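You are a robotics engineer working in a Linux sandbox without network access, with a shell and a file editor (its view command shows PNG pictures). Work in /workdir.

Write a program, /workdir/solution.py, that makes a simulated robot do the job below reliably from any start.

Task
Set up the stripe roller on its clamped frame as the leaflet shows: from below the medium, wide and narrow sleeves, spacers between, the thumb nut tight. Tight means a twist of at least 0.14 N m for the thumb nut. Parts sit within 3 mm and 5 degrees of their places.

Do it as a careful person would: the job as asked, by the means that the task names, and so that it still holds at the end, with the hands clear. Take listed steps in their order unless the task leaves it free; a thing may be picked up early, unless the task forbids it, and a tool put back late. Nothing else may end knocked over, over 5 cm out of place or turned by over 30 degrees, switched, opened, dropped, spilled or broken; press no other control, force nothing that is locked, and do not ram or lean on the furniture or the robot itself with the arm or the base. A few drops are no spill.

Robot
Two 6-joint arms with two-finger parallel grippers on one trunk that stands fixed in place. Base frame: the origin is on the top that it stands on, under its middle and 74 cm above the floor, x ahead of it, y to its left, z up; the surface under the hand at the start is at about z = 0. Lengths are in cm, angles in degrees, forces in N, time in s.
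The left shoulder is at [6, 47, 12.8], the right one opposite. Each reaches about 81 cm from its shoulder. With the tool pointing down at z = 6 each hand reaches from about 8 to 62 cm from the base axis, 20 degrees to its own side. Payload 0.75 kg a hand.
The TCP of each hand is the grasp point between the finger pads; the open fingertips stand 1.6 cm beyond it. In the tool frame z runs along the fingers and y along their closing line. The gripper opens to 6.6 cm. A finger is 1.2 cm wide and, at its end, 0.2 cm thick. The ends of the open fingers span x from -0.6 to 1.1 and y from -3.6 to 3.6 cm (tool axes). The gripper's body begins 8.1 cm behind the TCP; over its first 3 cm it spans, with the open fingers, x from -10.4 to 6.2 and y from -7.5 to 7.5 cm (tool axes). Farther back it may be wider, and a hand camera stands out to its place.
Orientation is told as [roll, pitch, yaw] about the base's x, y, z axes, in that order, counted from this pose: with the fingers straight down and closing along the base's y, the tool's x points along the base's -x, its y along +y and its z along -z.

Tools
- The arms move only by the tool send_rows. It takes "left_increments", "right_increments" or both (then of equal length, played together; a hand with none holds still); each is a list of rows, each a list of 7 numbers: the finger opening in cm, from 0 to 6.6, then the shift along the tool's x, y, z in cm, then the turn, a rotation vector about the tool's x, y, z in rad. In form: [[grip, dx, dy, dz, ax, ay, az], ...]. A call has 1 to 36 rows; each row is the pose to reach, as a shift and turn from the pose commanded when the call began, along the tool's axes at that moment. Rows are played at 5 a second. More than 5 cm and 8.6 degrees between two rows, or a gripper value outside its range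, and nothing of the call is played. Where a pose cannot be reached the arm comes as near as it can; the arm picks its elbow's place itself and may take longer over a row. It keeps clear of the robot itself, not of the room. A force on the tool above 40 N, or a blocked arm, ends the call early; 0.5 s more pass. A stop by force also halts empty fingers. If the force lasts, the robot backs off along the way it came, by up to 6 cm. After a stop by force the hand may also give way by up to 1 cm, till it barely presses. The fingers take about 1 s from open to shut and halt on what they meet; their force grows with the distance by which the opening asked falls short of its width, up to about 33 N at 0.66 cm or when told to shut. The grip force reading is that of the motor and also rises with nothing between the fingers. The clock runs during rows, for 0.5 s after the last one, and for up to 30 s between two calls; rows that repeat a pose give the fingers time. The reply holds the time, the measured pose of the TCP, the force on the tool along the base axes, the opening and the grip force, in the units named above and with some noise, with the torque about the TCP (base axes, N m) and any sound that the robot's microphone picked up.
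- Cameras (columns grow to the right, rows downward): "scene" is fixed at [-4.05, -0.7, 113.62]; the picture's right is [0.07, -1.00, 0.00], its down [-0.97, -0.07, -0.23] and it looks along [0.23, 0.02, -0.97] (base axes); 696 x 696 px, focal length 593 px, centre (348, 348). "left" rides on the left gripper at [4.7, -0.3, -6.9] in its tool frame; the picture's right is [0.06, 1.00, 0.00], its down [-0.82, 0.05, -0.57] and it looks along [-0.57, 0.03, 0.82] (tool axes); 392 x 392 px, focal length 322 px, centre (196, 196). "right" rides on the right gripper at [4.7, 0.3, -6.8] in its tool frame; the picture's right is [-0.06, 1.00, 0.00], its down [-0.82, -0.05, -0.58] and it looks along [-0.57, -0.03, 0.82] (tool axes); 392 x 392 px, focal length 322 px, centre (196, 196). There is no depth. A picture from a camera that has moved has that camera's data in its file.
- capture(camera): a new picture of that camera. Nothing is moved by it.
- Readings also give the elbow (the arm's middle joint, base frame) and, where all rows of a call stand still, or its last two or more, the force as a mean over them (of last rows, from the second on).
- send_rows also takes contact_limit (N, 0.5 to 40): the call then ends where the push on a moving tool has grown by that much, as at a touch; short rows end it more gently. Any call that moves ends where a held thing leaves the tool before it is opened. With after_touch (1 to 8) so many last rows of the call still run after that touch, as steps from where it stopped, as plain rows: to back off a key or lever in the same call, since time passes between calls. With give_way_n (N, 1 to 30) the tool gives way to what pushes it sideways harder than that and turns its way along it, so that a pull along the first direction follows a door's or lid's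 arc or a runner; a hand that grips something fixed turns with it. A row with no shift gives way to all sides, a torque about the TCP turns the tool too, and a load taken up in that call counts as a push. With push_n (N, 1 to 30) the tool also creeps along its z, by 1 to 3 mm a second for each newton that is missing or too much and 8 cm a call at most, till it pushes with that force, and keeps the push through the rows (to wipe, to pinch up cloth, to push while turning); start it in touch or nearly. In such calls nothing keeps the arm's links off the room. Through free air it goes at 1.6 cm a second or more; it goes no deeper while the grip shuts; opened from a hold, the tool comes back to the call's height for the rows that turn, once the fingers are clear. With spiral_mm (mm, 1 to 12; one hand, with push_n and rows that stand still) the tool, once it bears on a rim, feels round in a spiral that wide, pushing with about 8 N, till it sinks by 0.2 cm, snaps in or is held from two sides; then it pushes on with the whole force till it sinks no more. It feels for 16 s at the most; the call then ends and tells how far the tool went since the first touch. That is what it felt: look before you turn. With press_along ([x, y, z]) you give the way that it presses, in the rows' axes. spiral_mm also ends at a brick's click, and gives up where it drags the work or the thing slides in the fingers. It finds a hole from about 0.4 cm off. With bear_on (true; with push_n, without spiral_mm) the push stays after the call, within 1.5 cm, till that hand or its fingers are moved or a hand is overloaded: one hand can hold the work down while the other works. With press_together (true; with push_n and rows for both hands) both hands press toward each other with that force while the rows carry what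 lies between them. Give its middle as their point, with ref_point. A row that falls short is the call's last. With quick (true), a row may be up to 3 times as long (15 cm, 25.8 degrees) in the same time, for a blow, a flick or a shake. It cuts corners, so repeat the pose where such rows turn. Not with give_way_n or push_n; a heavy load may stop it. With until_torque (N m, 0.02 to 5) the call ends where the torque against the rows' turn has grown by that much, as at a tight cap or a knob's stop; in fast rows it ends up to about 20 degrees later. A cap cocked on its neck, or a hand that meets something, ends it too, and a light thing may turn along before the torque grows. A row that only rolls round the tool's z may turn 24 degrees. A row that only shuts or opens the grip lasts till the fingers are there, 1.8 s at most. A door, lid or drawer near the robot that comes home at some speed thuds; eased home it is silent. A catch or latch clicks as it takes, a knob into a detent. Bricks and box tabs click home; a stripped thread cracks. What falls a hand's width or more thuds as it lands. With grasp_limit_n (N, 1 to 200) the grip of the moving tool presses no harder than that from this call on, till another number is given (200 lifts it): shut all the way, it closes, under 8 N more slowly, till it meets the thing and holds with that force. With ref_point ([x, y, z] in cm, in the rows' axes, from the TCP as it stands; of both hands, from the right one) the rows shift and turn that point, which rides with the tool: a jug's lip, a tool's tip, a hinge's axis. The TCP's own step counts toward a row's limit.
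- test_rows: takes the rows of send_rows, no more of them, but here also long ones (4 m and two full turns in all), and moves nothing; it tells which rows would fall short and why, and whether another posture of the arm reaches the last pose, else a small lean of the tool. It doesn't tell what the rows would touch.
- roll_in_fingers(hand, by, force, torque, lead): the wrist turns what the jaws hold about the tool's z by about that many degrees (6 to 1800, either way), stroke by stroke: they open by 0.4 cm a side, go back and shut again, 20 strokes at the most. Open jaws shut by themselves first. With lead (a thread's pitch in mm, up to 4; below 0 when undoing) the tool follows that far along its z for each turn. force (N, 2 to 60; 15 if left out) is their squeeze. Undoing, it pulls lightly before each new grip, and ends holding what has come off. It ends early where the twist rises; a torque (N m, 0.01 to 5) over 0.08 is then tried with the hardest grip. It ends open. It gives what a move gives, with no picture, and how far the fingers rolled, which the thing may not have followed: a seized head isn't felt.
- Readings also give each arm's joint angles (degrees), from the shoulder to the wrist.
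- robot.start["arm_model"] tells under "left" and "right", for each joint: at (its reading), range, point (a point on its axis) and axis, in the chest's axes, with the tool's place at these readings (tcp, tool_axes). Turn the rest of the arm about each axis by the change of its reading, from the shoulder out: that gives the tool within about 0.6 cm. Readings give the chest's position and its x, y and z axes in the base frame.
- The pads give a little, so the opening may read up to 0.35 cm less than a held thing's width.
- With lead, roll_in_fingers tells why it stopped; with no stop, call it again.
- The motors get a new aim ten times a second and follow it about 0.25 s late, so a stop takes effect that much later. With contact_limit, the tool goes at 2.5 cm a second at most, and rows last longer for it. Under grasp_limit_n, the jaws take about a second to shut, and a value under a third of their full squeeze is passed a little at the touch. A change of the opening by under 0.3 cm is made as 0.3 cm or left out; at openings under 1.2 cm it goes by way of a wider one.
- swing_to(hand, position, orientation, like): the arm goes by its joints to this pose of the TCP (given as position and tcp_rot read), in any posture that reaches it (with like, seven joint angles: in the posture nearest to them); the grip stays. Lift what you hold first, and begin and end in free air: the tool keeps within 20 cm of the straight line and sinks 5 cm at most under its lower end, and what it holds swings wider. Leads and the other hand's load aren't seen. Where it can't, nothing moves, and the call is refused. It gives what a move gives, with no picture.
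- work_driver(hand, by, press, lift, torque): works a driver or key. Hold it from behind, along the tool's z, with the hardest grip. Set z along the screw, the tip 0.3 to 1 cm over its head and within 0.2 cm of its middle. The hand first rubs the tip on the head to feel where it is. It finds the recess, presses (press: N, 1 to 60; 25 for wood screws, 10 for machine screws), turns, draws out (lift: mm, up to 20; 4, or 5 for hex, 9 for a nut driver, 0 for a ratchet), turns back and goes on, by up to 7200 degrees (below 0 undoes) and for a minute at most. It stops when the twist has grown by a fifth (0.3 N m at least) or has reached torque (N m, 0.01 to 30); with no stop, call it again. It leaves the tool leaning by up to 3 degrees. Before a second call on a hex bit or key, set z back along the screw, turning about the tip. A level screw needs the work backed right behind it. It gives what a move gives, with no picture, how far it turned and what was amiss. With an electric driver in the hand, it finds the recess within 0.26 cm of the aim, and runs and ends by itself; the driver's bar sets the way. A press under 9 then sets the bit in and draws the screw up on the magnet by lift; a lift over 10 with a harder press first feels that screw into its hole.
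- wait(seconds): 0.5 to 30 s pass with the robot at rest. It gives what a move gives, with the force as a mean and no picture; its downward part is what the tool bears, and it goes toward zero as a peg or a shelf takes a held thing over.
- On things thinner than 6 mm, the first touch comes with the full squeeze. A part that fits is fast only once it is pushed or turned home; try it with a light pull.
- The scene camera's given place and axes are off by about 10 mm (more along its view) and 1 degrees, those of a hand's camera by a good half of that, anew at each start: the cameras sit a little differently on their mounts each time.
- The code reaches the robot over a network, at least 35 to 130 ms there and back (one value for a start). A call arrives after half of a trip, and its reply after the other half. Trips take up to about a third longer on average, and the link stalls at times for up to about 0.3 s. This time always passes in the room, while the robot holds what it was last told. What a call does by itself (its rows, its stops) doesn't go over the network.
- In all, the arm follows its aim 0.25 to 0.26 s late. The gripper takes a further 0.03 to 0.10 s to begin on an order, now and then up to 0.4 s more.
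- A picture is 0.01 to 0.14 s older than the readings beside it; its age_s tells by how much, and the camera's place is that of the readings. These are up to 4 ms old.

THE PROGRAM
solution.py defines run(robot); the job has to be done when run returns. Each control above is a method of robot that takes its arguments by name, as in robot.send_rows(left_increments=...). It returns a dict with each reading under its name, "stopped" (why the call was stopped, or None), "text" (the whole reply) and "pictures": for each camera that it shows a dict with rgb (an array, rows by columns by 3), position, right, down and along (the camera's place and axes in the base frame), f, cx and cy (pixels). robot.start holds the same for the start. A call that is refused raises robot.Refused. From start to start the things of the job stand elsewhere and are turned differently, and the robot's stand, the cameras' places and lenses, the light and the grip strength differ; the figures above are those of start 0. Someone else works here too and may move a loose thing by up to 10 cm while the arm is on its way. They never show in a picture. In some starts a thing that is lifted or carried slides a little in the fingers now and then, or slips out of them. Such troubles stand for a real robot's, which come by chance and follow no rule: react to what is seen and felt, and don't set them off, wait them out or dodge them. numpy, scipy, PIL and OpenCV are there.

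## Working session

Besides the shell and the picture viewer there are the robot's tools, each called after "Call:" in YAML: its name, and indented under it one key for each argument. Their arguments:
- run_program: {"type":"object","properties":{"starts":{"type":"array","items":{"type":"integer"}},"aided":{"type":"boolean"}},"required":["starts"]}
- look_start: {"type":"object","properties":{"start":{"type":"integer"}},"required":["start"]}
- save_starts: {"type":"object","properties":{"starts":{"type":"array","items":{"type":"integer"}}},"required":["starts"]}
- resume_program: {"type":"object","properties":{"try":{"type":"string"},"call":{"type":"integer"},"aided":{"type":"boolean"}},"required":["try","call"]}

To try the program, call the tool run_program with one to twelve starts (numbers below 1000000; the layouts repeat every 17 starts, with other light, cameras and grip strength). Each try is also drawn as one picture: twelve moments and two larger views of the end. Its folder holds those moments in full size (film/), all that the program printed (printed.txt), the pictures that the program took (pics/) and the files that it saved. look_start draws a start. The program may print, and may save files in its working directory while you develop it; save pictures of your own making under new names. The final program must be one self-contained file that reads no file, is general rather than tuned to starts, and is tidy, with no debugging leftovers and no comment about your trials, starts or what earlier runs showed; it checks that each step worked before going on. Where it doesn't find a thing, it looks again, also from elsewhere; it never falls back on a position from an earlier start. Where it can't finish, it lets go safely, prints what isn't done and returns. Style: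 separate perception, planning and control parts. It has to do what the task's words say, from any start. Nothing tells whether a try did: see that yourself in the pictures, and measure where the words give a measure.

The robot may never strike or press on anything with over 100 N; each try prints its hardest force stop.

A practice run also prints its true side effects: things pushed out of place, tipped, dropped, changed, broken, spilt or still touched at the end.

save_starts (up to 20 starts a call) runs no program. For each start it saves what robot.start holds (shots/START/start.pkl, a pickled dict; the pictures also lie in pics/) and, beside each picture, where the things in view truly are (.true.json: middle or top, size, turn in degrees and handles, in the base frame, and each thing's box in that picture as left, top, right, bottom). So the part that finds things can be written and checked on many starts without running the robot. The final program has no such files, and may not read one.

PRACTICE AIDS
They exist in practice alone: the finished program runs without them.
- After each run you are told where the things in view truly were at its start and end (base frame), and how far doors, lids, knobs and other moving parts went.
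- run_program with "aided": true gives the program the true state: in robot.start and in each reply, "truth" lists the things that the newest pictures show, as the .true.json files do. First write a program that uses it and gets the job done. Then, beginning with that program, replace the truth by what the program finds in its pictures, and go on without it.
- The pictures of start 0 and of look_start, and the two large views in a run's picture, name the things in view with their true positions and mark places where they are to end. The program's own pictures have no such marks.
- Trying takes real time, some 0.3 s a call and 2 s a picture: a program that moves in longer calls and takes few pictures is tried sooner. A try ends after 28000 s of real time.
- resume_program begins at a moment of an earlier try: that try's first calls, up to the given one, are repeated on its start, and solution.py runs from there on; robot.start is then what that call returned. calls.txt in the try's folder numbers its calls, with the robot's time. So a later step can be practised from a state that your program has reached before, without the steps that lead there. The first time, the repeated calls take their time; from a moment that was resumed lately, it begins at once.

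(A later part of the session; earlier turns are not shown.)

```bash
cd /workdir/dev; cat src/40_survey*
```

```text
# ======================================================================== perception: the table

TABLE = ((-10.0, -56.0), (68.0, 56.0))


class TableMap:
    """A view redrawn from straight above, on level planes over the table."""

    def __init__(self, view, step):
        self.view, self.step = view, step
        x, y = (np.arange(low, high, step) for low, high in zip(*TABLE))
        self.points = np.dstack([*np.meshgrid(x, y, indexing="ij"), np.zeros((len(x), len(y)))])
        self._pixels = {}

    def level(self, image, height):
        if height not in self._pixels:
            self._pixels[height] = self.view.project(self.points + height * UP)
        return lookup(image, self._pixels[height])

    def offsets(self, reach):
        steps = np.arange(-int(reach / self.step), int(reach / self.step) + 1) * self.step
        return np.dstack([*np.meshgrid(steps, steps, indexing="ij"), np.zeros((len(steps),) * 2)])

    def share(self, colour, height, region):
        """How much of a region round each place has the colour."""
        suits = self.level(self.view.colour(colour) * self.view.clear, height)
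        return cv2.filter2D(suits, -1, np.float32(region / region.sum()))

    def circle(self, radius, height):
        """How much of a circle round each place lies on edges."""
        edges = edge_directions(self.level(self.view.channels, height))
        edges *= self.level(self.view.clear, height)[..., None]
        x, y, _ = np.moveaxis(self.offsets(radius + 0.5), 2, 0)
        band, angle = np.exp(-((np.hypot(x, y) - radius) / self.step) ** 2), 2 * np.arctan2(x, y)
        return sum(cv2.filter2D(edges[..., k], -1, np.float32(band * wave(angle) / band.sum()))
                   for k, wave in enumerate((np.cos, np.sin)))

    def peaks(self, score, count, apart):
        places = []
        for _ in range(count):
            places.append(self.points.reshape(-1, 3)[score.argmax()])
            score = np.where(np.linalg.norm(self.points - places[-1], axis=2) < apart, -9, score)
        return places


def likely_places(table, part, count):
    """Places on the table where the upper faces of an upright part may show."""
    distance = np.linalg.norm(table.offsets(part.radius + 1), axis=2)
    rims, faces = [], []
    for (outer, height), (inner, other) in zip(part.section, np.roll(part.section, -1, 0)):
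        if abs(height - other) < 1e-6 and outer > inner:
            rims += [table.circle(r, height) for r in (outer + 0.1, inner - 0.1) if r > 0.5]
            faces.append(table.share(part.colour, height, (distance <= outer) & (distance >= inner)))
    score = np.mean(rims, 0) + np.mean(faces, 0) * (0.3 if part.colour == "grey" else 0.7)
    if part.colour == "black":
        score -= 0.7 * table.share("black", 0.0, abs(distance - part.radius - 0.8) < 0.2)
    return table.peaks(score, count, 2.5)


def cylinder_hull(pose, radius, low, high):
    rim = radius * np.array([heading(a) for a in np.arange(12) * np.pi / 6])
    return pose.place(np.vstack([rim + low * UP, rim + high * UP]))


def part_hull(part, pose):
    return cylinder_hull(pose, part.radius, 0, part.height)


def is_good(fit, part):
    """Whether a fit shows the part. The grey cap has the table's colour and only faint edges."""
    least = {"grey": (0.4, 0.6), "white": (0.55, 0.15), "black": (0.5, 0.45)}
    least_support, least_colour = least.get(part.colour, (0.4, 0.15 if fit and fit.support > 0.7 else 0.4))
    return bool(fit) and fit.support > least_support and fit.colour > least_colour


def is_clear(fit):
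    """Whether a fit from close by, where sheen and shade change the colours, shows its shape."""
    return bool(fit) and fit.support > (0.45 if fit.colour > 0.1 else 0.7)


def fit_standing(view, part, place, spread=0.4):
    fit = fit_shape(view, part_shape(part), Guess(Pose(place), (spread, spread, 0.2), 1 * DEG), count=2, budget=1500)
    return fit if is_good(fit, part) else None


def find_parts(view, parts):
    """Fits of those of the parts that stand upright in the view. Parts of one colour are shared out together."""
    found = {}
    for colour in ("yellow", "orange", "blue", "green", "white", "black", "grey"):
        alike = [part for part in parts if part.colour == colour]
        if not alike:
            continue
        places = likely_places(TableMap(view, 0.2), alike[0], len(alike) + 3)
        tops = [view.project(place + alike[0].height * UP) for place in places]
        fits = [[fit_standing(view, part, view.on_level(top, part.height) * [1, 1, 0]) for top in tops]
                for part in alike]
        least = 0.48 if colour == "grey" else 0.62
        fits = [[None] + [fit for fit in row if fit and fit.support > least and fit.seen > 0.3] for row in fits]
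        choices = [{part: fit for part, fit in zip(alike, choice) if fit} for choice in product(*fits)]
        choices = [choice for choice in choices
                   if all(level_distance(a.pose, b.pose) > 4.5 for a, b in combinations(choice.values(), 2))]
        found |= max(choices, key=lambda choice: sum(fit.score for fit in choice.values()))
        view = view.without([part_hull(part, fit.pose) for part, fit in found.items()], 1)
    return found


def resting(part, place, axis):
    """The pose of a part with its axis along a direction, its middle over a place and its lowest point as high."""
    radii, heights = (part.section - [0, part.height / 2]).T
    rise = (radii * np.hypot(*axis[:2]) - heights * axis[2]).max()
    return Pose(place + rise * UP - part.height / 2 * axis, turn_onto(UP, axis))


def brought_to_rest(part, pose, eye, frame):
    """A part's pose moved along the line of sight till the part lies on the table, or on the frame's board."""
    middle = part.middle(pose)
    sight, rise = middle - eye, part.middle(resting(part, 0 * UP, pose.axis))[2]
    on_table, on_board = (sight * (level + rise - middle[2]) / sight[2] for level in (0, BOARD[1][2]))
    downhill = unit(pose.axis * [1, 1, 0]) * (part.radius * abs(pose.axis[2]) - part.height / 2) * np.sign(pose.axis[2])
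    lowest = middle + on_board + (downhill if 0.1 < abs(pose.axis[2]) < 0.98 else 0)
    low, high = np.array(BOARD)[:, :2]
    is_on_board = ((low < frame.local(lowest)[:2]) & (frame.local(lowest)[:2] < high)).all()
    return pose.shifted(on_board if is_on_board else on_table)


def darkest_spot(view, pose, level):
    """How much darker than its surroundings a small spot near the middle of a part's end face is."""
    around, steps = np.array([heading(a) for a in np.arange(12) * np.pi / 6]), np.linspace(-0.4, 0.4, 9)
    centres = np.array([[[x, y, level]] for x, y in product(steps, steps)])
    spot, ring = (lookup(view.channels, view.project(pose.place(centres + r * around)))[..., 0] for r in (0.12, 0.62))
    return (np.sort(ring, 1)[:, 2] - spot.mean(1)).max()


def seen_overturned(view, part, fit, margin):
    """The part's pose if the view shows it the other way up than a fit has it; else None.

    A cap tells by which outline fits better, by a margin. The nut has its hole on one side only.
    """
    pose = fit.pose
    if NUT in (part, part.twin):
        eye = pose.local(view.pose.p)
        level = part.height * (eye[2] > 0)
        dark = darkest_spot(view, pose, level)
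        is_wrong = dark < 0.4 if (part is NUT) == (level == 0) else dark > 0.9
        return part.overturned(pose) if is_wrong and is_clear(fit) and abs(unit(eye - level * UP)[2]) > 0.35 else None
    waist = part.waist * UP
    same, other = (fit_shape(view, part_shape(part), Guess(way, 0.25, 2 * DEG, pivot=waist), budget=4000)
                   for way in (pose, pose @ Pose(2 * waist, about_y(np.pi))))
    if not same or not is_clear(other):
        return None
    gain = other.length * (other.support - 0.5) - same.length * (same.support - 0.5)
    return other.pose if gain > margin * min(same.length, other.length) else None


def find_stray(view, part, frame):
    """The best fit of a part that may rest any way up, or None."""
    table, middle = TableMap(view, 0.3), part.height / 2 * UP
    offsets = table.offsets(part.height / 2 + part.radius + 2)

    def blob(axis):
        along, across, _ = np.abs(np.moveaxis(offsets @ about_z(np.arctan2(axis[1], axis[0])), 2, 0))
        length = part.height / 2 * np.hypot(*axis[:2]) + part.radius * abs(axis[2])
        outside = np.maximum(along - length, across - part.radius)
        level = part.middle(resting(part, 0 * UP, axis))[2]
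        inner, outer = (table.share(part.colour, level, region) for region in (outside < 0, abs(outside - 1.3) < 0.4))
        return table.peaks(inner - outer, 1, 0)[0]

    def fit_at(place, axis, tilt):
        pose = brought_to_rest(part, resting(part, place, axis), view.pose.p, frame)
        return fit_shape(view, part_shape(part), Guess(pose, 0.5, tilt, pivot=middle), count=2, budget=4000)

    leans = {90: 24} if part is TUBE else {25: 6, 50: 10, 90: 16, 135: 10}
    axes = [about_z(2 * np.pi * k / n) @ about_y(lean * DEG) @ UP for lean, n in leans.items() for k in range(n)]
    rings = likely_places(table, part, 3)
    ways_up = [UP] + [about_y(179.9 * DEG) @ UP] * (part in TWINS)
    standing = [fit_at(place, axis, 2.5 * DEG) for place, axis in product(rings, ways_up)]
    fallen = [fit_at(rings[0] if part.colour == "grey" else blob(axis), axis, 6 * DEG)
              for axis in axes if part in TWINS or axis @ [0, 0.01, 1] > -1e-9]
    rated = [(fit.score + bonus, fit) for fits, bonus in ((standing, 0.04), (fallen, 0)) for fit in fits
             if is_good(fit, part) and fit.seen > 0.6]
    fit = max(rated, key=lambda pair: pair[0], default=(0, None))[1]
    if not fit:
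        return None
    pose = part in TWINS and seen_overturned(view, part, fit, 0) or fit.pose
    return replace(fit, pose=brought_to_rest(part, pose, view.pose.p, frame))


def find_on_rod(view, part, roller, pose):
    """The best fit of a part on the rod of a roller at a pose: on its seat, above it, or caught askew. Or None."""
    middle = part.height / 2 * UP
    guesses = [Guess(pose @ Pose((part.seat + 0.4) * UP), (0.1, 0.1, 0.33), 1 * DEG)]
    for height in np.arange(part.entry + 0.3, part.seat, -1.8):
        guesses.append(Guess(pose @ Pose(height * UP), 0.4, 6 * DEG))
    for side in map(heading, np.arange(8 if part.entry == TUBE_TOP else 0) * np.pi / 4):
        askew = Pose(TUBE_TOP * UP + 0.6 * side + 0.3 * middle, turn(28 * DEG * np.cross(UP, side)))
        guesses.append(Guess(pose @ askew @ Pose(-middle), 0.4, 5 * DEG, pivot=middle))
    fits = [fit_shape(view, part_shape(part), guess, [(roller, pose)], budget=10000) for guess in guesses]
    fit = max(filter(None, fits), key=lambda fit: fit.score + 0.05 * (fit is fits[0]), default=None)
    if not is_clear(fit) or fit.support < 0.55 or fit.seen < 0.5:
        return None
    foot, sight = pose.local(fit.pose.p), (fit.pose.p - view.pose.p) @ pose.R
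    if foot[2] < part.seat - SEATED or np.hypot(*foot[:2]) > 1.3:
        return None
    if part.entry < ROD_TIP:
        return fit
    depth_error = sight * (foot[:2] @ sight[:2]) / (sight[:2] @ sight[:2])     # the rod centres a narrow bore
    return replace(fit, pose=fit.pose.shifted(-pose.R @ depth_error))


def find_frame(view, tilt=0.5 * DEG):
    """Fit of the frame in a view whose upright may be off by some tilt, or None."""
    table, best = TableMap(view, 0.5), (-1, None)
    offsets = table.offsets(26)
    for yaw in np.arange(0, 360, 6) * DEG:
        own = offsets @ about_z(yaw)

        def over(box, rim=0.0):
            return ((own[..., :2] > np.array(box[0][:2]) - rim) & (own[..., :2] < np.array(box[1][:2]) + rim)).all(2)

        score = (table.share("wood", BOARD[1][2], over(BOARD)) + 0.7 * table.share("red", HANDLE[1][2] - 1, over(HANDLE))
                 - table.share("wood", BOARD[1][2], over(BOARD, 2.5) & ~over(BOARD, 0.5)))
        best = max(best, (score.max(), Pose(table.peaks(score, 1, 0)[0], about_z(yaw))), key=lambda pair: pair[0])
    guess = Guess(best[1], (0.8, 1.0, 23 * tilt), tilt, 3 * DEG, (0, -9, 0))
    fit = fit_with_care(view, roller_shape([]), guess)
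    return replace(fit, pose=upright(fit.pose)) if fit and fit.support > 0.4 and fit.colour > 0.4 else None


def find_leaflet(view):
    """Pose of the leaflet, whose page faces the robot, or None."""
    page, rated = leaflet_page(), []
    inside = spread(page, 10)
    outside = np.array([a + (b - a) * s for a, b in loop(page + 2 * unit(page - page.mean(0)) * [1.6, 1, 1.6])
                        for s in np.arange(12) / 12])
    places = TableMap(view, 1.5).points.reshape(-1, 1, 3)
    printed = cv2.GaussianBlur(view.colour("print") * view.clear, (0, 0), 3)
    for yaw in np.arange(-40, 41, 5) * DEG:
        def share(points):
            uv = view.project(places + points @ about_z(yaw).T)
            return lookup(printed, uv).sum(1) / np.maximum(lookup(view.clear, uv).sum(1), 0.7 * len(points))

        score = share(inside) - share(outside)
        rated.append((score.max(), Pose(places[score.argmax(), 0], about_z(yaw))))
    shape = Shape(lines=loop(page), patches=[(inside, "print")])
    fit = best_fit(fit_shape(view, shape, Guess(pose, (1.8, 1.8, 0.4), 0.7 * DEG, 3 * DEG), budget=10000)
                   for score, pose in sorted(rated, key=lambda pair: -pair[0])[:4] if score > 0.1)
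    return fit.pose if fit and fit.support > 0.4 else None
```

```bash
cd /workdir/dev; sed -n 1,330p src/50_planning*
```

```text
# ======================================================================== planning: arm and room

class Trouble(Exception):
    """A step did not work out; the job may try it again."""


SETBACKS = (Trouble, ValueError, IndexError, cv2.error)     # the others come of pictures that show nothing to fit


def gap_to_walls(points):
    return min((points[..., :2] - ROOM[0]).min(), (ROOM[1] - points[..., :2]).min())


class Linkage:
    """One arm's links. Its angles are swing, lift, elbow bend, forearm roll, wrist pitch and spin."""

    def __init__(self, model, chest):
        points = np.array([*model["point"], model["tcp"]]) + chest
        self.shoulder = points[1]
        self.upper, self.fore, self.hand = np.linalg.norm(np.diff(points[[1, 3, 5, 7]], axis=0), axis=1)
        self.inward = -np.sign(self.shoulder[1])

    def bearing(self, point):
        return np.arctan2(point[1] - self.shoulder[1], point[0] - self.shoulder[0])

    def wrist(self, tool):
        """Swing, level distance and rise from the shoulder to the wrist."""
        x, y, rise = tool.p - self.hand * tool.axis - self.shoulder
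        return np.array([np.arctan2(y, x), np.hypot(x, y), rise])

    def with_wrist(self, swing, away, rise, axes):
        return Pose(self.shoulder + away * heading(swing) + rise * UP + self.hand * axes[:, 2], axes)

    def angles(self, tool):
        swing, away, rise = self.wrist(tool)
        a, b = self.upper, self.fore
        bend = np.arccos(np.clip((away ** 2 + rise ** 2 - a * a - b * b) / (2 * a * b), -1, 1))
        lift = np.arctan2(rise, away) + np.arctan2(b * np.sin(bend), a + b * np.cos(bend))
        w = (about_z(swing) @ about_y(np.pi / 2 - lift + bend)).T @ tool.R
        return np.array([swing, lift, bend, np.arctan2(w[1, 2], w[0, 2]),
                         np.arccos(np.clip(w[2, 2], -1, 1)), np.arctan2(w[2, 1], -w[2, 0])])

    def chain(self, angles):
        """Each joint's axis and a point on it, and the tool's pose."""
        swing, lift, bend, roll, pitch, spin = angles
        upper = about_z(swing) @ about_y(np.pi / 2 - lift)
        fore = upper @ about_y(bend) @ about_z(roll)
        tool = fore @ about_y(pitch) @ about_z(spin)
        elbow = self.shoulder + self.upper * upper[:, 2]
        wrist = elbow + self.fore * fore[:, 2]
        return (np.array([UP, -upper[:, 1], upper[:, 1], fore[:, 2], fore[:, 1], tool[:, 2]]),
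                np.array([self.shoulder, self.shoulder, elbow, wrist, wrist, wrist]),
                Pose(wrist + self.hand * tool[:, 2], tool))

    def pose(self, angles):
        return self.chain(angles)[2]

    def ease(self, tool):
        """How far a pose is from the arm's limits, in about cm; below zero it is out of reach."""
        swing, away, rise = self.wrist(tool)
        _, lift, _, roll, pitch, spin = self.angles(tool) / DEG
        elbow_corner = self.shoulder + self.upper * np.cos((lift + 11.3) * DEG) * heading(swing)
        swing *= self.inward / DEG
        degrees = min(swing + 50, 140 - swing, lift - 11, 130 - lift, 150 - abs(roll),
                      pitch - 18, 121 - pitch, 165 - abs(spin))
        return min(self.upper + self.fore - 0.15 - np.hypot(away, rise), away - 12, degrees / 4,
                   gap_to_walls(elbow_corner) - 5.5)


def lattice(corners, step):
    """Points over a parallelogram, its sides included."""
    a, b = corners[1] - corners[0], corners[3] - corners[0]
    u, v = (np.linspace(0, 1, int(np.linalg.norm(side) / step) + 2) for side in (a, b))
    return (corners[0] + u[:, None, None] * a + v[:, None] * b).reshape(-1, 3)


def balls(points, radius=0.0):
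    return np.column_stack([points, np.full(len(points), radius)])


def box_balls(pose, box, step):
    corners = box_corners(*box)
    faces = ([1, 3, 7, 5], [0, 1, 3, 2], [4, 5, 7, 6], [0, 1, 5, 4], [2, 3, 7, 6], [0, 2, 6, 4])
    return balls(pose.place(np.unique(np.vstack([lattice(corners[f], step) for f in faces]).round(2), axis=0)))


def cylinder_balls(pose, radius, low, high):
    rim = [radius * heading(a) for a in np.linspace(0, 2 * np.pi, max(12, int(4 * radius)), endpoint=False)]
    return balls(pose.place(np.vstack([rim + h * UP for h in np.linspace(low, high, int(high - low) + 2)])))


def rod_balls(start, end, radius):
    return balls(np.linspace(start, end, int(2 * np.linalg.norm(end - start) / max(radius, 1)) + 2), radius)


def arm_balls(linkage, tool, width):
    _, (shoulder, _, elbow, wrist, *_), _ = linkage.chain(linkage.angles(tool))
    return np.vstack([box_balls(tool, box, 2.5) for box in (*HAND_BOXES, *finger_boxes(width))]
                     + [rod_balls(shoulder, elbow, 6), rod_balls(elbow, wrist, LINK_RADIUS)])


def rod_hull(start, end, radius):
    ball = radius * unit(np.vstack([box_corners([-1] * 3, [1] * 3), np.eye(3), -np.eye(3)]))
    return np.vstack([start + ball, end + ball])


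def arm_hulls(linkage, tool, width):
    _, (shoulder, _, elbow, wrist, *_), _ = linkage.chain(linkage.angles(tool))
    links = ((shoulder, elbow, 3.5), (elbow, elbow, 7.0), (elbow, wrist, 3.5), (wrist, wrist, 5.0))
    return ([rod_hull(*link) for link in links] + [tool.place(box_corners(*box)) for box in HAND_BOXES]
            + finger_hulls(tool, width))


def stand_hulls(linkages):
    """The parts of the robot that do not move."""
    feet = [cylinder_hull(Pose(linkage.shoulder * [1, 1, 0]), *size) for linkage in linkages for size in ARM_FOOT]
    return feet + [cylinder_hull(Pose(), *TRUNK_FOOT), rod_hull(*MAST, 2.5), box_corners(*HEAD)]


@lru_cache(maxsize=None)
def finger_boxes(width):
    cuts = (0, 0.8, 1.8, 3, 4.5, 6.5, 9.7)
    pieces = [np.vstack([finger_slice(side, width, back) for back in backs])
              for side in (-1, 1) for backs in zip(cuts, cuts[1:])]
    return np.array([[np.maximum(piece.min(0), -3.0 - 9 * UP - [0, 9, 0]), piece.max(0)] for piece in pieces])


def gap_to_boxes(points, radii, boxes):
    if not len(points):
        return np.inf
    out = np.maximum(boxes[:, 0] - points[:, None], points[:, None] - boxes[:, 1])
    return (np.linalg.norm(np.maximum(out, 0), axis=2) + np.minimum(out.max(2), 0) - radii[:, None]).min()


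def gap_to_segment(things, start, end):
    rest, along = things[:, :3] - start, unit(end - start)
    rest -= np.clip(rest @ along, 0, np.linalg.norm(end - start))[:, None] * along
    return (np.linalg.norm(rest, axis=1) - things[:, 3]).min()


@dataclass
class Room:
    """What is known to stand on the table."""
    frame: Pose = None
    leaflet: Pose = None
    loose: dict = field(default_factory=dict)     # part: pose
    fitted: list = field(default_factory=list)

    def shift(self, by):
        """Move what only the scene camera has shown."""
        self.leaflet = self.leaflet and self.leaflet.shifted(by)
        self.loose = {part: pose.shifted(by * [1, 1, 0]) for part, pose in self.loose.items()}

    @property
    def missing(self):
        return [part for part in LEAFLET_ORDER if self.as_it_is(part) not in [*self.loose, *self.fitted]]

    def as_it_is(self, part):
        return part.twin if part.twin in self.loose else part

    def note(self, part, pose):
        self.loose.pop(part.twin, None)
        self.loose[part] = pose

    def note_fitted(self, part):
        del self.loose[part]
        self.fitted.append(part)

    def is_at_rod(self, pose):
        return pose.p[2] > WASHER_TOP - 1 and level_distance(pose, self.frame) < 3

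    def is_taken(self, part, pose):
        """Whether another part of the same colour is known to be at a place."""
        return any(other is not part and other.colour == part.colour and level_distance(there, pose) < 3.5
                   for other, there in self.loose.items())

    def hulls(self, boxes=(BOARD, POST, HANDLE)):
        """Corners of the things that hide or mimic loose parts in a picture."""
        hulls = [self.leaflet.place(leaflet_page())] if self.leaflet else []
        if self.frame:
            hulls += [self.frame.place(box_corners(*box)) for box in boxes]
            hulls += [part_hull(part, self.frame.shifted(part.seat * UP)) for part in self.fitted]
        return hulls

    def obstacles(self):
        """Balls (x, y, z, radius) over the surfaces of all things, by thing."""
        things = {part: cylinder_balls(pose, part.radius, 0, part.height) for part, pose in self.loose.items()}
        things["trunk"] = np.vstack([rod_balls(*MAST, 3.0), cylinder_balls(Pose(), *TRUNK_FOOT)])
        if self.leaflet:
            page = leaflet_page()
            back = page + [[LEAFLET_DEPTH, 0, 0], [LEAFLET_DEPTH, 0, 0], [0, 0, 0], [0, 0, 0]]
            things["leaflet"] = balls(self.leaflet.place(np.vstack([lattice(page, 2), lattice(back, 3)])), 1.0)
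        if self.frame:
            things["frame"] = np.vstack([box_balls(self.frame, box, 1.2) for box in (BOARD, POST, HANDLE, *WIRES)])
            things["roller"] = np.vstack(
                [rod_balls(self.frame.place(2 * UP), self.frame.place((ROD_TIP - ROD_RADIUS) * UP), ROD_RADIUS)]
                + [cylinder_balls(self.frame, part.radius, part.seat, part.seat + part.height) for part in self.fitted])
        return things


class Space:
    """How much room one arm has. The fingers and what they hold may touch the thing named `beside`."""

    def __init__(self, linkage, obstacles, width=OPEN, load=None, beside=None):
        foot = Pose(linkage.shoulder * [1, 1, 0])
        obstacles = dict(obstacles, foot=np.vstack([cylinder_balls(foot, *size) for size in FOOT_KEEP_OUT]))
        self.linkage = linkage
        self.balls = np.vstack(list(obstacles.values()))
        self.is_beside = np.concatenate([np.full(len(b), name == beside) for name, b in obstacles.items()])
        self.is_foot = np.concatenate([np.full(len(b), name == "foot") for name, b in obstacles.items()])
        self.fingers = finger_boxes(round(width, 1))
        self.load = load
        self.body = np.array(HAND_BOXES)
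        self.corners = np.vstack([box_corners(*box) for box in HAND_BOXES])

    def gap(self, tool):
        """Least gap to anything; that of the hand's body counts less, as its place is less sure."""
        points, radii = tool.local(self.balls[:, :3]), self.balls[:, 3]
        near = np.linalg.norm(points + 9 * UP, axis=1) < 19 + radii
        apart = near & ~self.is_beside
        corners = tool.place(self.corners)
        gaps = [gap_to_boxes(points[near], radii[near], self.body) - 0.4,
                gap_to_boxes(points[apart], radii[apart], self.fingers),
                corners[:, 2].min() - 0.4, gap_to_walls(corners)]
        if self.load:
            part, grip = self.load
            box = np.array([[[-part.radius, -part.radius, 0], [part.radius, part.radius, part.height]]])
            gaps.append(gap_to_boxes(grip.local(points[apart]), radii[apart], box))
        _, (_, _, elbow, wrist, *_), _ = self.linkage.chain(self.linkage.angles(tool))
        return min(*gaps, gap_to_segment(self.balls[~self.is_foot], elbow, wrist) - LINK_RADIUS)

    def merit(self, tools):
        """How good some poses are, by their room and reach; None if one will not do."""
        ease = min(self.linkage.ease(tool) for tool in tools)
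        gap = min(self.gap(tool) for tool in tools) if ease > 0 else -1
        if gap < 0:
            return None
        return -1.5 * max(0, 1.5 - gap) ** 2 - 0.1 * max(0, 3 - gap) - 0.08 * max(0, 3 - ease) ** 2


# ======================================================================== planning: ways and poses

STANDOFF = 10.0     # from where a hand first looks at what it is going to take
TILTS = {tilt: -0.0015 * (tilt - 28) ** 2 for tilt in (-40, -20, -12, 0, 12, 20, 28, 35, 42, 48, 60, 75, 90)}
LOOKOUTS = [np.array([x, y, 0.0]) for x, most in ((12, 27), (30, 45), (48, 45)) for y in range(-most, most + 1, 18)]


def steps_between(a, b, length, angle):
    return max(1, int(np.ceil(max(np.linalg.norm(b.p - a.p) / length,
                                  np.linalg.norm(turn_vector(b.R @ a.R.T)) / angle))))


def line(a, b, length=2.0, angle=5 * DEG):
    count = steps_between(a, b, length, angle)
    return [a.towards(b, (k + 1) / count) for k in range(count)]


def arc(linkage, a, b):
    """Poses from a to b that swing round the shoulder."""
    start, end = linkage.wrist(a), linkage.wrist(b)
    first, last = Pose(start, about_z(-start[0]) @ a.R), Pose(end, about_z(-end[0]) @ b.R)

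    def at(share):
        own = first.towards(last, share)
        return linkage.with_wrist(*own.p, about_z(own.p[0]) @ own.R)

    count = sum(steps_between(at(s), at(s + 0.25), 2.8, 6 * DEG) for s in np.arange(4) / 4)
    return [at((k + 1) / count) for k in range(count)]


def route(space, start, goal):
    """The best way from start to goal: straight; up, round the shoulder and down; or by a detour."""
    linkage = space.linkage

    def raised(tool, level, pull):
        swing, away, rise = linkage.wrist(tool)
        higher = rise + max(0, level - tool.p[2])
        most = np.sqrt(max((linkage.upper + linkage.fore - 1.5) ** 2 - higher ** 2, 0))
        away = min(away, most) if higher > rise else away
        return [linkage.with_wrist(swing, r, higher, tool.R) for r in (away, max(away - pull, min(away, 20)))]

    def ways():
        yield line(start, goal)
        for pull, level in product((0, 10, 22), (0, 18, 24, 30, 36)):
            (a, b), (d, c) = raised(start, level, pull), raised(goal, level, pull)
            yield line(start, a) + line(a, b) + arc(linkage, b, c) + line(c, d) + line(d, goal)
        dice = np.random.default_rng(0)
        for count in range(300):
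            if lowest < 12 + count / 2:
                return
            a, c = (backed(tool, dice.uniform(0, 8)).shifted(dice.uniform(0, 16) * dice.random() * UP)
                    for tool in (start, goal))
            direct = arc(linkage, a, c)
            b = direct[dice.integers(len(direct))].shifted([*dice.normal(0, 6, 2), dice.uniform(0, 10)])
            yield line(start, a) + arc(linkage, a, b) + arc(linkage, b, c) + line(c, goal)

    if space.gap(goal) < -0.8 or linkage.ease(goal) < -0.8:
        raise Trouble("the arm has no room where it has to go")
    ends = min(space.gap(start), space.gap(goal))
    least_ease = min(0, linkage.ease(start), linkage.ease(goal)) - 0.1
    least_height = min(start.p[2], goal.p[2], 6) - 0.5
    best, lowest = None, np.inf
    for way in ways():
        cost = 0.15 * len(way)
        for tool in way:
            if cost >= lowest:
                break
            gap = space.gap(tool)
            blocked = gap < min(ends, 0.3) - 0.3 or linkage.ease(tool) < least_ease or tool.p[2] < least_height
            cost += np.inf if blocked else max(0, 3 - gap) ** 2 + 20 * max(0, 1 - gap) ** 2
        if cost < lowest:
            best, lowest = way, cost
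    if best is None:
        raise Trouble("there is no free way for the arm")
    return best


def parked(linkage):
    return linkage.with_wrist(0, 28, 32, tool_axes(0, 20 * DEG))


def grasp(part, pose, azimuth, tilt):
    """The tool's pose that pinches a part; both angles count as if it stood. The nut is taken on the wrist's axis."""
    axes = tool_axes(azimuth, tilt)
    tip = FINGERTIP * UP if part is NUT and abs(tilt) < 11 * DEG else FINGERTIP
    return pose @ Pose(part.grip_height * UP - axes @ tip, axes)


def setting_down(part, grip, place, axes):
    """The tool's pose, with given axes, that holds a part at a grip on a place, or as low over it as it can."""
```

```bash
cd /workdir/dev; sed -n 331,620p src/50_planning*
```

```text
    tool = Pose(resting(part, place, axes @ grip.axis).p - axes @ grip.p, axes)
    lowest = min(tool.place(box_corners(*box))[:, 2].min() for box in HAND_BOXES)
    return tool.shifted(max(0, 1.2 - lowest) * UP)


def backed(tool, distance):
    return tool.shifted(-distance * tool.axis)


def aimed(mount, point, azimuth, tilt, distance):
    """The tool's pose that has its camera look at a point from a distance."""
    axes = tool_axes(azimuth, tilt)
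    return Pose(point - axes @ mount.place(distance * UP), axes)


def best_of(options, judge):
    """The (merit, choice) of the best among (bonus, option) pairs, or None.

    The judge gives an option's (merit, choice), where merit is 0 at best, or None if it will not do.
    """
    best = None
    for bonus, option in sorted(options, key=lambda pair: -pair[0]):
        if best and best[0] >= bonus - 0.03:
            break
        verdict = judge(option)
        if verdict and verdict[0] is not None and (not best or verdict[0] + bonus > best[0]):
            best = verdict[0] + bonus, verdict[1]
    return best


def azimuths(linkage, point, most):
    """Directions for the hand at a point, with a bonus for those in line with the arm."""
    return [(-0.35 * aside ** 2, linkage.bearing(point) + aside) for aside in np.arange(-most, most + 1, 10) * DEG]


def squared_up(part, pose, linkages):
    """A found part or its twin, and its pose, made upright if it is nearly so.

    That end counts as the top which is higher or, if the part lies, nearer to an arm.
    """
    middle, axis = part.middle(pose), pose.axis
    to_arm = min((linkage.shoulder - middle for linkage in linkages), key=np.linalg.norm)
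    if axis @ (UP + 0.3 * unit(to_arm * [1, 1, 0])) < 0:
        part, axis = part.twin, -axis
    if angle_between(axis, UP) > 8 * DEG:
        return part, Pose(middle - part.height / 2 * axis, turn_onto(UP, axis))
    foot = middle - part.height / 2 * UP
    return part, Pose(foot * [1, 1, foot[2] > BOARD[1][2] / 2])


def plan_pick(linkage, obstacles, part, pose, tilt, shunned=()):
    """Merit and azimuth of the best way to take a part from a pose, or to put it there."""
    space = Space(linkage, obstacles, part.opening, beside=part)

    def judge(azimuth):
        tool = grasp(part, pose, azimuth, tilt)
        slant = abs(tool.R[2, 1])
        if tool.place(FINGERTIP)[2] - slant * part.opening / 2 < 0.3:
            return None
        merit = space.merit([backed(tool, d) for d in (0, 2, 5, STANDOFF)] + [tool.shifted(h * UP) for h in (3, 8)])
        return None if merit is None else (merit - 4 * slant, azimuth)

    def malus(azimuth):
        return sum(angle_between(heading(azimuth), heading(other)) < 25 * DEG for other in shunned)

    return best_of([(bonus - malus(azimuth), azimuth) for bonus, azimuth in azimuths(linkage, pose.p, 170)], judge)


def lowest_release(space, seat, tool_at):
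    """The lowest height over its seat down to which the hand can follow a part along the rod."""
    for height in np.arange(seat, ROD_TIP, 0.5)[::-1]:
        tool = tool_at(height)
        if space.linkage.ease(tool) < 0 or min(space.gap(tool), space.gap(backed(tool, 3))) < 0.6:
            return height + 0.5
    return seat


def plan_fitting(linkage, obstacles, part, frame, tilt):
    """Merit and azimuth of the best way to put a part on the rod."""
    space = Space(linkage, obstacles, part.release, beside="roller")

    def judge(azimuth):
        def tool_at(height):
            return grasp(part, Pose(frame.place(height * UP)), azimuth, tilt)

        merit = space.merit([tool_at(ROD_TIP + (0.5 if part is NUT else 1.5)), tool_at(part.entry)])
        if merit is None or part is NUT and linkage.ease(tool_at(ROD_TIP + 0.5)) < 1.9:
            return None
        fall = lowest_release(space, part.seat, tool_at) - part.seat
        return (merit - 0.2 * fall, azimuth) if fall <= max(0, part.entry - part.seat - 4) else None

    return best_of(azimuths(linkage, frame.p, 60), judge)


def plan_watch(linkage, mount, obstacles, point, other_azimuth=None, nearest=18, best_tilt=42 * DEG):
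    """A pose from which a hand's camera sees a point from the side, if asked across another view."""
    space = Space(linkage, obstacles)
    screens = np.vstack([thing for name, thing in obstacles.items() if name not in ("roller", "other")])
    screens = screens[np.linalg.norm((screens[:, :3] - point)[:, :2], axis=1) > 4]

    def judge(tool):
        merit = space.merit([tool]) if tool.p[2] > 4 else None
        sight = gap_to_segment(screens, point, tool.place(mount.p))
        return None if merit is None else (merit - 0.3 * np.clip(3 - sight, 0, 3) ** 2, tool)

    options = [(bonus - 0.08 * distance - 3 * (tilt - best_tilt) ** 2
                + (0 if other_azimuth is None else 1.5 * abs(np.sin(azimuth - other_azimuth))),
                aimed(mount, point, azimuth, tilt, distance))
               for (bonus, azimuth), tilt, distance
               in product(azimuths(linkage, point, 50), np.array([-10, 10, 22, 32, 42, 50]) * DEG,
                          nearest + np.array([0, 3, 7]))]
    best = best_of(options, judge)
    if not best:
        raise Trouble("there is no place to watch the rod from")
    return best[1]


@dataclass
class Plan:
    """Which hand takes a part and how it stands at both ends; the second is the rod, or a place on the table."""
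    side: str
    tilt: float
    pick_azimuth: float
    put_azimuth: float
    place: np.ndarray = None
    tipping: float = None   # the hand's tilt there, if the part is to fall over


def leans(sides, tilts, failed):
    """Hands and tilts, with each tilt's bonus and a malus for what plans that failed had."""
    return [(bonus - sum(0.4 + 0.6 * (plan.tilt == tilt * DEG) for plan in failed if plan.side == side),
             (side, tilt * DEG)) for side in sides for tilt, bonus in tilts.items()]


def tilts_for(part):
    """Tilts in degrees for putting a part on the rod, with a bonus for the handiest.

    The wrist turns the nut, and has to be near upright for it.
    """
    if part is NUT:
        return {tilt: -0.5 * tilt for tilt in range(11)}
    return {tilt: bonus for tilt, bonus in TILTS.items() if -20 <= tilt <= 42}


def best_fitting(arms, room, part, failed):
    """Merit and plan of the best way to put a part on the rod, wherever it comes from."""
    others = {name: thing for name, thing in room.obstacles().items() if name is not part}

    def judge(option):
        side, tilt = option
        put = plan_fitting(arms[side].linkage, others, part, arms[side].frame, tilt)
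        return put and (put[0], Plan(side, tilt, put[1], put[1]))

    best = best_of(leans(arms, tilts_for(part), failed), judge)
    if not best:
        raise Trouble(f"no hand can put the {part.name} on the rod")
    return best


def plan_part(arms, room, part, failed, choosy):
    """The plan that takes a part straight to the rod; None if there is none or, when choosy, no good one."""
    obstacles = room.obstacles()
    others = {name: thing for name, thing in obstacles.items() if name is not part}

    def judge(option):
        side, tilt = option
        linkage = arms[side].linkage
        put = plan_fitting(linkage, others, part, arms[side].frame, tilt)
        pick = put and plan_pick(linkage, obstacles, part, room.loose[part], tilt, [plan.pick_azimuth for plan in failed])
        return pick and (pick[0] + put[0], Plan(side, tilt, pick[1], put[1]))

    best = best_of(leans(arms, tilts_for(part), failed), judge)
    ideal = choosy and part is NUT and best_fitting(arms, room, part, failed)
    return best[1] if best and not (ideal and best[0] < ideal[0] - 1.5) else None


def free_spots(obstacles):
    """Places on the table, with a bonus for the roomy ones."""
    things = np.vstack(list(obstacles.values()))
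    spots = [np.array([x, y, 0.0]) for x, y in product(range(10, 46, 4), range(-28, 29, 4)) if abs(y) < 10 + x * 0.8]
    return [(0.2 * min(10, np.linalg.norm((things[:, :3] - spot)[:, :2], axis=1).min()) - 0.02 * abs(spot[1]), spot)
            for spot in spots]


def plan_setting_down(linkage, obstacles, holding):
    """Merit, and place and azimuth, at which a hand can set its part down; `holding` gives its pose for them."""
    space = Space(linkage, obstacles)

    def judge(option):
        tool = holding(*option)
        return space.merit([tool, tool.shifted(5 * UP), backed(tool, 7)]), option

    return best_of([(roomy + bonus, (spot, azimuth)) for roomy, spot in free_spots(obstacles)
                    for bonus, azimuth in azimuths(linkage, spot, 150)[::3]], judge)


def tippings(part):
    """The hand's tilts, in degrees, when it takes an upturned part and when it lets go of it.

    A cap is let go well past its side. The nut would topple either way, and is laid on its side first.
    """
    if part.twin is NUT:
        return {50: -40, -40: 50, 105: -45, 125: -45, -95: 58, -120: 58}
    return {60: -57, -47: 70, 75: -48, -65: 60, 100: -45, -90: 58}


def plan_tipping(arms, room, part, failed):
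    """The plan that takes an upturned part and sets it down leaning so far that it falls over; or None."""
    obstacles, ends = room.obstacles(), tippings(part)
    others = {name: thing for name, thing in obstacles.items() if name is not part}

    def judge(option):
        side, tilt = option
        linkage, tipping = arms[side].linkage, ends[round(tilt / DEG)] * DEG
        grip = grasp(part, Pose(), 0, tilt).inverse()
        pick = plan_pick(linkage, obstacles, part, room.loose[part], tilt, [plan.pick_azimuth for plan in failed])
        put = pick and plan_setting_down(
            linkage, others, lambda spot, azimuth: setting_down(part, grip, spot, tool_axes(azimuth, tipping)))
        return put and (pick[0] + put[0] - 2, Plan(side, tilt, pick[1], put[1][1], put[1][0], tipping))

    best = best_of(leans(arms, {tilt: 0.03 * abs(tilt - end) for tilt, end in ends.items()}, failed), judge)


def plan_relay(arms, room, part, failed):
    """The plan that stands a part where it can be taken to the rod from or be tipped over; or None."""
    obstacles, pose = room.obstacles(), room.loose[part]
    others = {name: thing for name, thing in obstacles.items() if name is not part}
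    spots = free_spots(obstacles if stands(pose) else others)
    if part in LEAFLET_ORDER:
        fitting = best_fitting(arms, room, part, failed)[1]
        takers = [(0, (fitting.side, fitting.tilt))]
    else:
        takers = leans(arms, dict.fromkeys(list(tippings(part))[:2], 0), [])

    @lru_cache(maxsize=None)
    def take_from(*spot):
        return best_of(takers, lambda taker: plan_pick(arms[taker[0]].linkage, others, part, Pose(spot), taker[1]))

    def judge(option):
        side, tilt = option
        linkage = arms[side].linkage
        pick = plan_pick(linkage, obstacles, part, pose, tilt, [plan.pick_azimuth for plan in failed])

        def judge_spot(spot):
            take = take_from(*spot)
            put = take and plan_pick(linkage, others, part, Pose(spot), tilt)
            return put and (take[0] + put[0], Plan(side, tilt, pick[1], put[1], spot))

        best = pick and best_of(spots, judge_spot)
        return best and (pick[0] + best[0] - 2, best[1])

    best = best_of(leans(arms, TILTS, failed), judge)


def plan_next(arms, room, part, failed, choosy):
    """The next plan for a part. If none fits one that lies, the room is told to count its other end as the top."""
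    for _ in range(2):
        thing = room.as_it_is(part)
        pose = room.loose[thing]
        if thing is NUT and room.is_at_rod(pose):
            return best_fitting(arms, room, part, failed)[1]
        plan = plan_part(arms, room, part, failed, choosy) if thing is part else plan_tipping(arms, room, thing, failed)
        plan = plan or plan_relay(arms, room, thing, failed)
        if plan:
            return plan
        if pose.axis[2] > 0.5:
            break
        room.note(thing.twin, thing.overturned(pose))
    raise Trouble(f"no hand can take the {part.name} from where it is")
```

```bash
cd /workdir/dev; cat src/60_arm*
```

```text
# ======================================================================== control: the arms

JOINT_ERRORS = np.array([0.3, 0.5, 0.5, 1.5, 1.2, 3.5]) * DEG    # how far the readings may be off
FRICTION = np.array([0.32, 0.62, 0.6, 0, 0, 0]) * DEG            # how far a moving joint trails its aim
MOST_SAG = np.array([0.8, 2.2, 2.4, 4.5, 2.0, 3.5]) * DEG        # and how far its load may draw it off
PRESSING = 9.0                                                   # N; more is not friction alone


class Link:
    """The line to the robot; it keeps the last readings."""

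    def __init__(self, robot):
        self.robot, self.readings = robot, robot.start

    def call(self, name, **arguments):
        try:
            self.readings = getattr(self.robot, name)(**arguments)
        except self.robot.Refused as refusal:
            raise Trouble(f"the robot refused {name}: {refusal}") from refusal
        return self.readings

    def picture(self, camera):
        return self.robot.capture(camera=camera)["pictures"][camera]


class Arm:
    """One arm with its hand and camera.

    Poses are true ones, as far as the camera has shown how the joints' readings are off.
    """

    def __init__(self, link, side):
        start = link.readings
        self.link, self.side = link, side
        self.linkage = Linkage(start["arm_model"][side], np.array(start["chest position"]))
        self.mount = self.read.inverse() @ camera_pose(start["pictures"][side])
        self.mount_support = 0.5
        self.aim, self.grip = self.read, OPEN
        self.sag = np.zeros(6)
        self.offsets, self.doubt = np.zeros(6), np.diag(JOINT_ERRORS ** 2)
        self.learned_at = self.linkage.angles(self.read)
        self.load = None      # (part, its pose in the tool's frame)
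        self.frame = None     # the roller's frame as this arm's camera saw it last

    def reading(self, name):
        return np.array(self.link.readings[f"{self.side}_{name}"])

    @property
    def read(self):
        turned = Rotation.from_euler("xyz", self.reading("tcp_rot"), degrees=True).as_matrix()
        return Pose(self.reading("position"), turned @ FINGERS_DOWN)

    @property
    def tool(self):
        return self.linkage.pose(self.linkage.angles(self.read) + self.offsets)

    @property
    def width(self):
        return float(self.reading("grip_width"))

    @property
    def twist(self):
        """The torque, in N m, against a clockwise turn of the wrist."""
        return float(-self.reading("ft_torque") @ self.read.axis)

    @property
    def spin_angle(self):
        return self.linkage.angles(self.aim)[5]

    @property
    def behind(self):
        return self.linkage.angles(self.aim) - self.linkage.angles(self.read)

    @property
    def trail(self):
        """The share of friction in how far each joint is behind its aim."""
        return np.clip(self.behind - self.sag, -FRICTION, FRICTION)

    @property
    def held(self):
        return self.tool @ self.load[1]

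    @property
    def point(self):
        """The working point in the tool's frame: the foot of what it holds, or the fingertips."""
        return self.load[1].p if self.load else FINGERTIP

    @property
    def azimuth(self):
        x, y, _ = self.tool.R[:, 1]
        return np.arctan2(-x, y)

    @property
    def tilt(self):
        """The hand's tilt if what it holds stood upright."""
        x, _, z = self.load[1].axis
        return np.arctan2(-x, -z)

    def holding(self, place, azimuth, tilt=None):
        """The tool's pose that holds its part on a place: upright, unless the hand is to have a given tilt."""
        part, grip = self.load
        axes = tool_axes(azimuth, self.tilt if tilt is None else tilt)
        return setting_down(part, grip, place, turn_onto(axes @ grip.axis, UP) @ axes if tilt is None else axes)

    # ---- moving

    def play(self, rows, aim, **options):
        """Play rows that end at an aim. Tells why the hand did not get there, if it did not."""
        reply = self.link.call("send_rows", **{f"{self.side}_increments": rows}, **options)
        self.aim = self.read if reply["stopped"] else aim
        if not reply["stopped"] and "out of reach" in reply["text"]:
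            self.aim = self.linkage.pose(self.linkage.angles(self.read) + self.sag + self.trail)
            if np.linalg.norm(self.aim.p - aim.p) > 1:
                return "the pose is out of reach"
        return reply["stopped"]

    def send(self, aims, **options):
        steps = [self.aim.inverse() @ aim for aim in aims]
        rows = [[float(v) for v in (self.grip, *step.p, *turn_vector(step.R))] for step in steps]
        return self.play(rows, aims[-1], **options)

    def follow(self, way, free=True):
        """Move along poses, leading each joint by its friction and its sag, which a move through free air shows."""
        for first in range(0, len(way), 34):
            angles, trail = self.linkage.angles(self.read), self.trail
            aims, last = [], angles
            for tool in way[first:first + 34]:
                goal = self.linkage.angles(tool) - self.offsets
                trail = np.where(np.abs(goal - last) > 0.03 * DEG, np.sign(goal - last) * FRICTION, trail)
                aims.append(self.linkage.pose(goal + self.sag + trail))
                last = goal
            aims = [step for a, b in zip([self.aim] + aims, aims) for step in line(a, b, 4.5, 8 * DEG)]
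            for part in range(0, len(aims), 36):
                stopped = self.send(aims[part:part + 36])
                if stopped:
                    return stopped
            if free and np.linalg.norm(self.reading("force")) < PRESSING:
                moved = np.abs(self.linkage.angles(self.read) - angles) > 1.5 * DEG
                self.sag = np.clip(self.behind - np.where(moved, trail, self.trail), -MOST_SAG, MOST_SAG)
        return None

    def move(self, way, free=True):
        stopped = self.follow(way, free)
        if stopped:
            raise Trouble(f"the {self.side} arm was stopped: {stopped}")

    def miss(self, goal):
        return self.tool.place(self.point) - goal.place(self.point)

    def settle(self, goal, sideways, vertical, tries=6):
        """Go straight to a pose and work off what is left at the working point, within two tolerances.

        Small misses are left to the wrist, whose joints do not stick. Gives the goal as the hand then stands.
        """
        for count in range(tries):
            miss, lever = self.miss(goal), self.tool.R @ (self.point + self.linkage.hand * UP)
            shift = np.array([-miss[0], -miss[1], miss[:2] @ lever[:2] / min(lever[2], -5.0)])
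            if np.linalg.norm(turn_vector(goal.R @ self.tool.R.T)) > (2 if count else 1) * DEG:
                self.move(line(self.tool, goal, 1.0))
            elif np.hypot(*miss[:2]) < sideways and abs(miss[2]) < vertical:
                break
            elif np.linalg.norm(shift) < 0.4 and abs(miss[2] + shift[2]) < vertical:
                wrist = self.aim.place(-self.linkage.hand * UP)
                self.send([self.aim.turned(turn_onto(unit(lever), unit(lever + shift)), wrist)])
            else:
                self.move(line(self.tool, self.tool.shifted(-miss), 1.0))
            if self.reading("force")[2] > PRESSING:
                break
        return self.tool.shifted(-self.miss(goal))

    def lower(self, top, depth, step):
        """Go straight down from a pose, step by step, and tell whether nothing was in the way."""
        count = int(np.ceil(depth / step))
        for k in range(count):
            goal = top.shifted(-(k + 1) / count * depth * UP)
            self.move(line(self.tool, goal, 0.7), free=k == 0 and step < 0.35)
            if self.miss(goal)[2] > 0.45 + 0.1 * step:
                return False
        return True

    def relax(self):
        """Take back the lead on the big joints, so that they stay where they are."""
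        self.send([self.linkage.pose(self.linkage.angles(self.aim) - np.where(FRICTION > 0, self.behind - self.sag, 0))])

    def spin(self, to, step=23 * DEG, **options):
        """Turn the last joint alone to an angle. Tells why it did not get there, if it did not."""
        by = to - self.spin_angle
        turns = np.linspace(0, by, int(abs(by) / step) + 2)[1:]
        rows = [[self.grip, 0.0, 0.0, 0.0, 0.0, 0.0, float(angle)] for angle in turns]
        return self.play(rows, self.aim @ Pose(R=about_z(by)), **options)

    def set_grip(self, opening, **options):
        self.grip = opening
        self.send([self.aim] * 2, **options)

    def grips(self, part):
        return self.grip == 0 and abs(self.width - part.grip_width + 0.1) < 0.45

    # ---- seeing

    def look(self):
        view = View(self.link.picture(self.side), self.tool @ self.mount)
        return view.without(finger_hulls(self.tool, self.width))

    def find_mount(self):
        """Correct the camera's place on the hand by where it sees the fingers, and tell whether it does."""
        view = View(self.link.picture(self.side), self.tool @ self.mount)
        guess = Guess(self.tool, 0.7, 0.4 * DEG, 0.4 * DEG, self.mount.p)
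        fit = fit_shape(view, fingers_shape(self.width), guess, count=30, budget=150000)
        if fit and fit.support > self.mount_support:
            self.mount, self.mount_support = fit.pose.inverse() @ view.pose, fit.support
        return self.mount_support > 0.83

    def learn(self, fit, height, facing=None):
        """Learn the joints' offsets from a thing that stands upright with its pivot at a known height.

        A pose for `facing` tells how it is turned. Gives the thing's pose as it then appears.
        """
        angles, before = self.linkage.angles(self.read), self.tool
        moved = min(1.0, np.linalg.norm(angles - self.learned_at) / (40 * DEG))
        self.doubt, self.learned_at = self.doubt + np.diag(moved * (0.15 * JOINT_ERRORS + 0.05 * DEG) ** 2), angles
        axes, points, _ = self.linkage.chain(angles + self.offsets)
        effect = np.vstack([np.cross(axes, fit.pivot - points)[:, 2], axes.T])
        miss = np.array([height - fit.pivot[2], *turn_vector((facing or upright(fit.pose)).R @ fit.pose.R.T)])
        noise = 4 * fit.covariance[2:, 2:] + np.diag([0.3, 0.5 * DEG, 0.5 * DEG, 1.2 * DEG if facing else 9]) ** 2
        weight = np.linalg.inv(effect @ self.doubt @ effect.T + noise)
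        if miss @ weight @ miss < 30:
            gain = self.doubt @ effect.T @ weight
            self.offsets = self.offsets + gain @ miss
            self.doubt = self.doubt - gain @ effect @ self.doubt
        return self.tool @ before.inverse() @ fit.pose

    @property
    def tilt_doubt(self):
        """How far the true upright may be from the one that this arm reckons with."""
        axes = self.linkage.chain(self.linkage.angles(self.read))[0][:, :2]
        return float(np.sqrt(np.linalg.eigvalsh(axes.T @ self.doubt @ axes).max() + (1.0 * DEG) ** 2))
```

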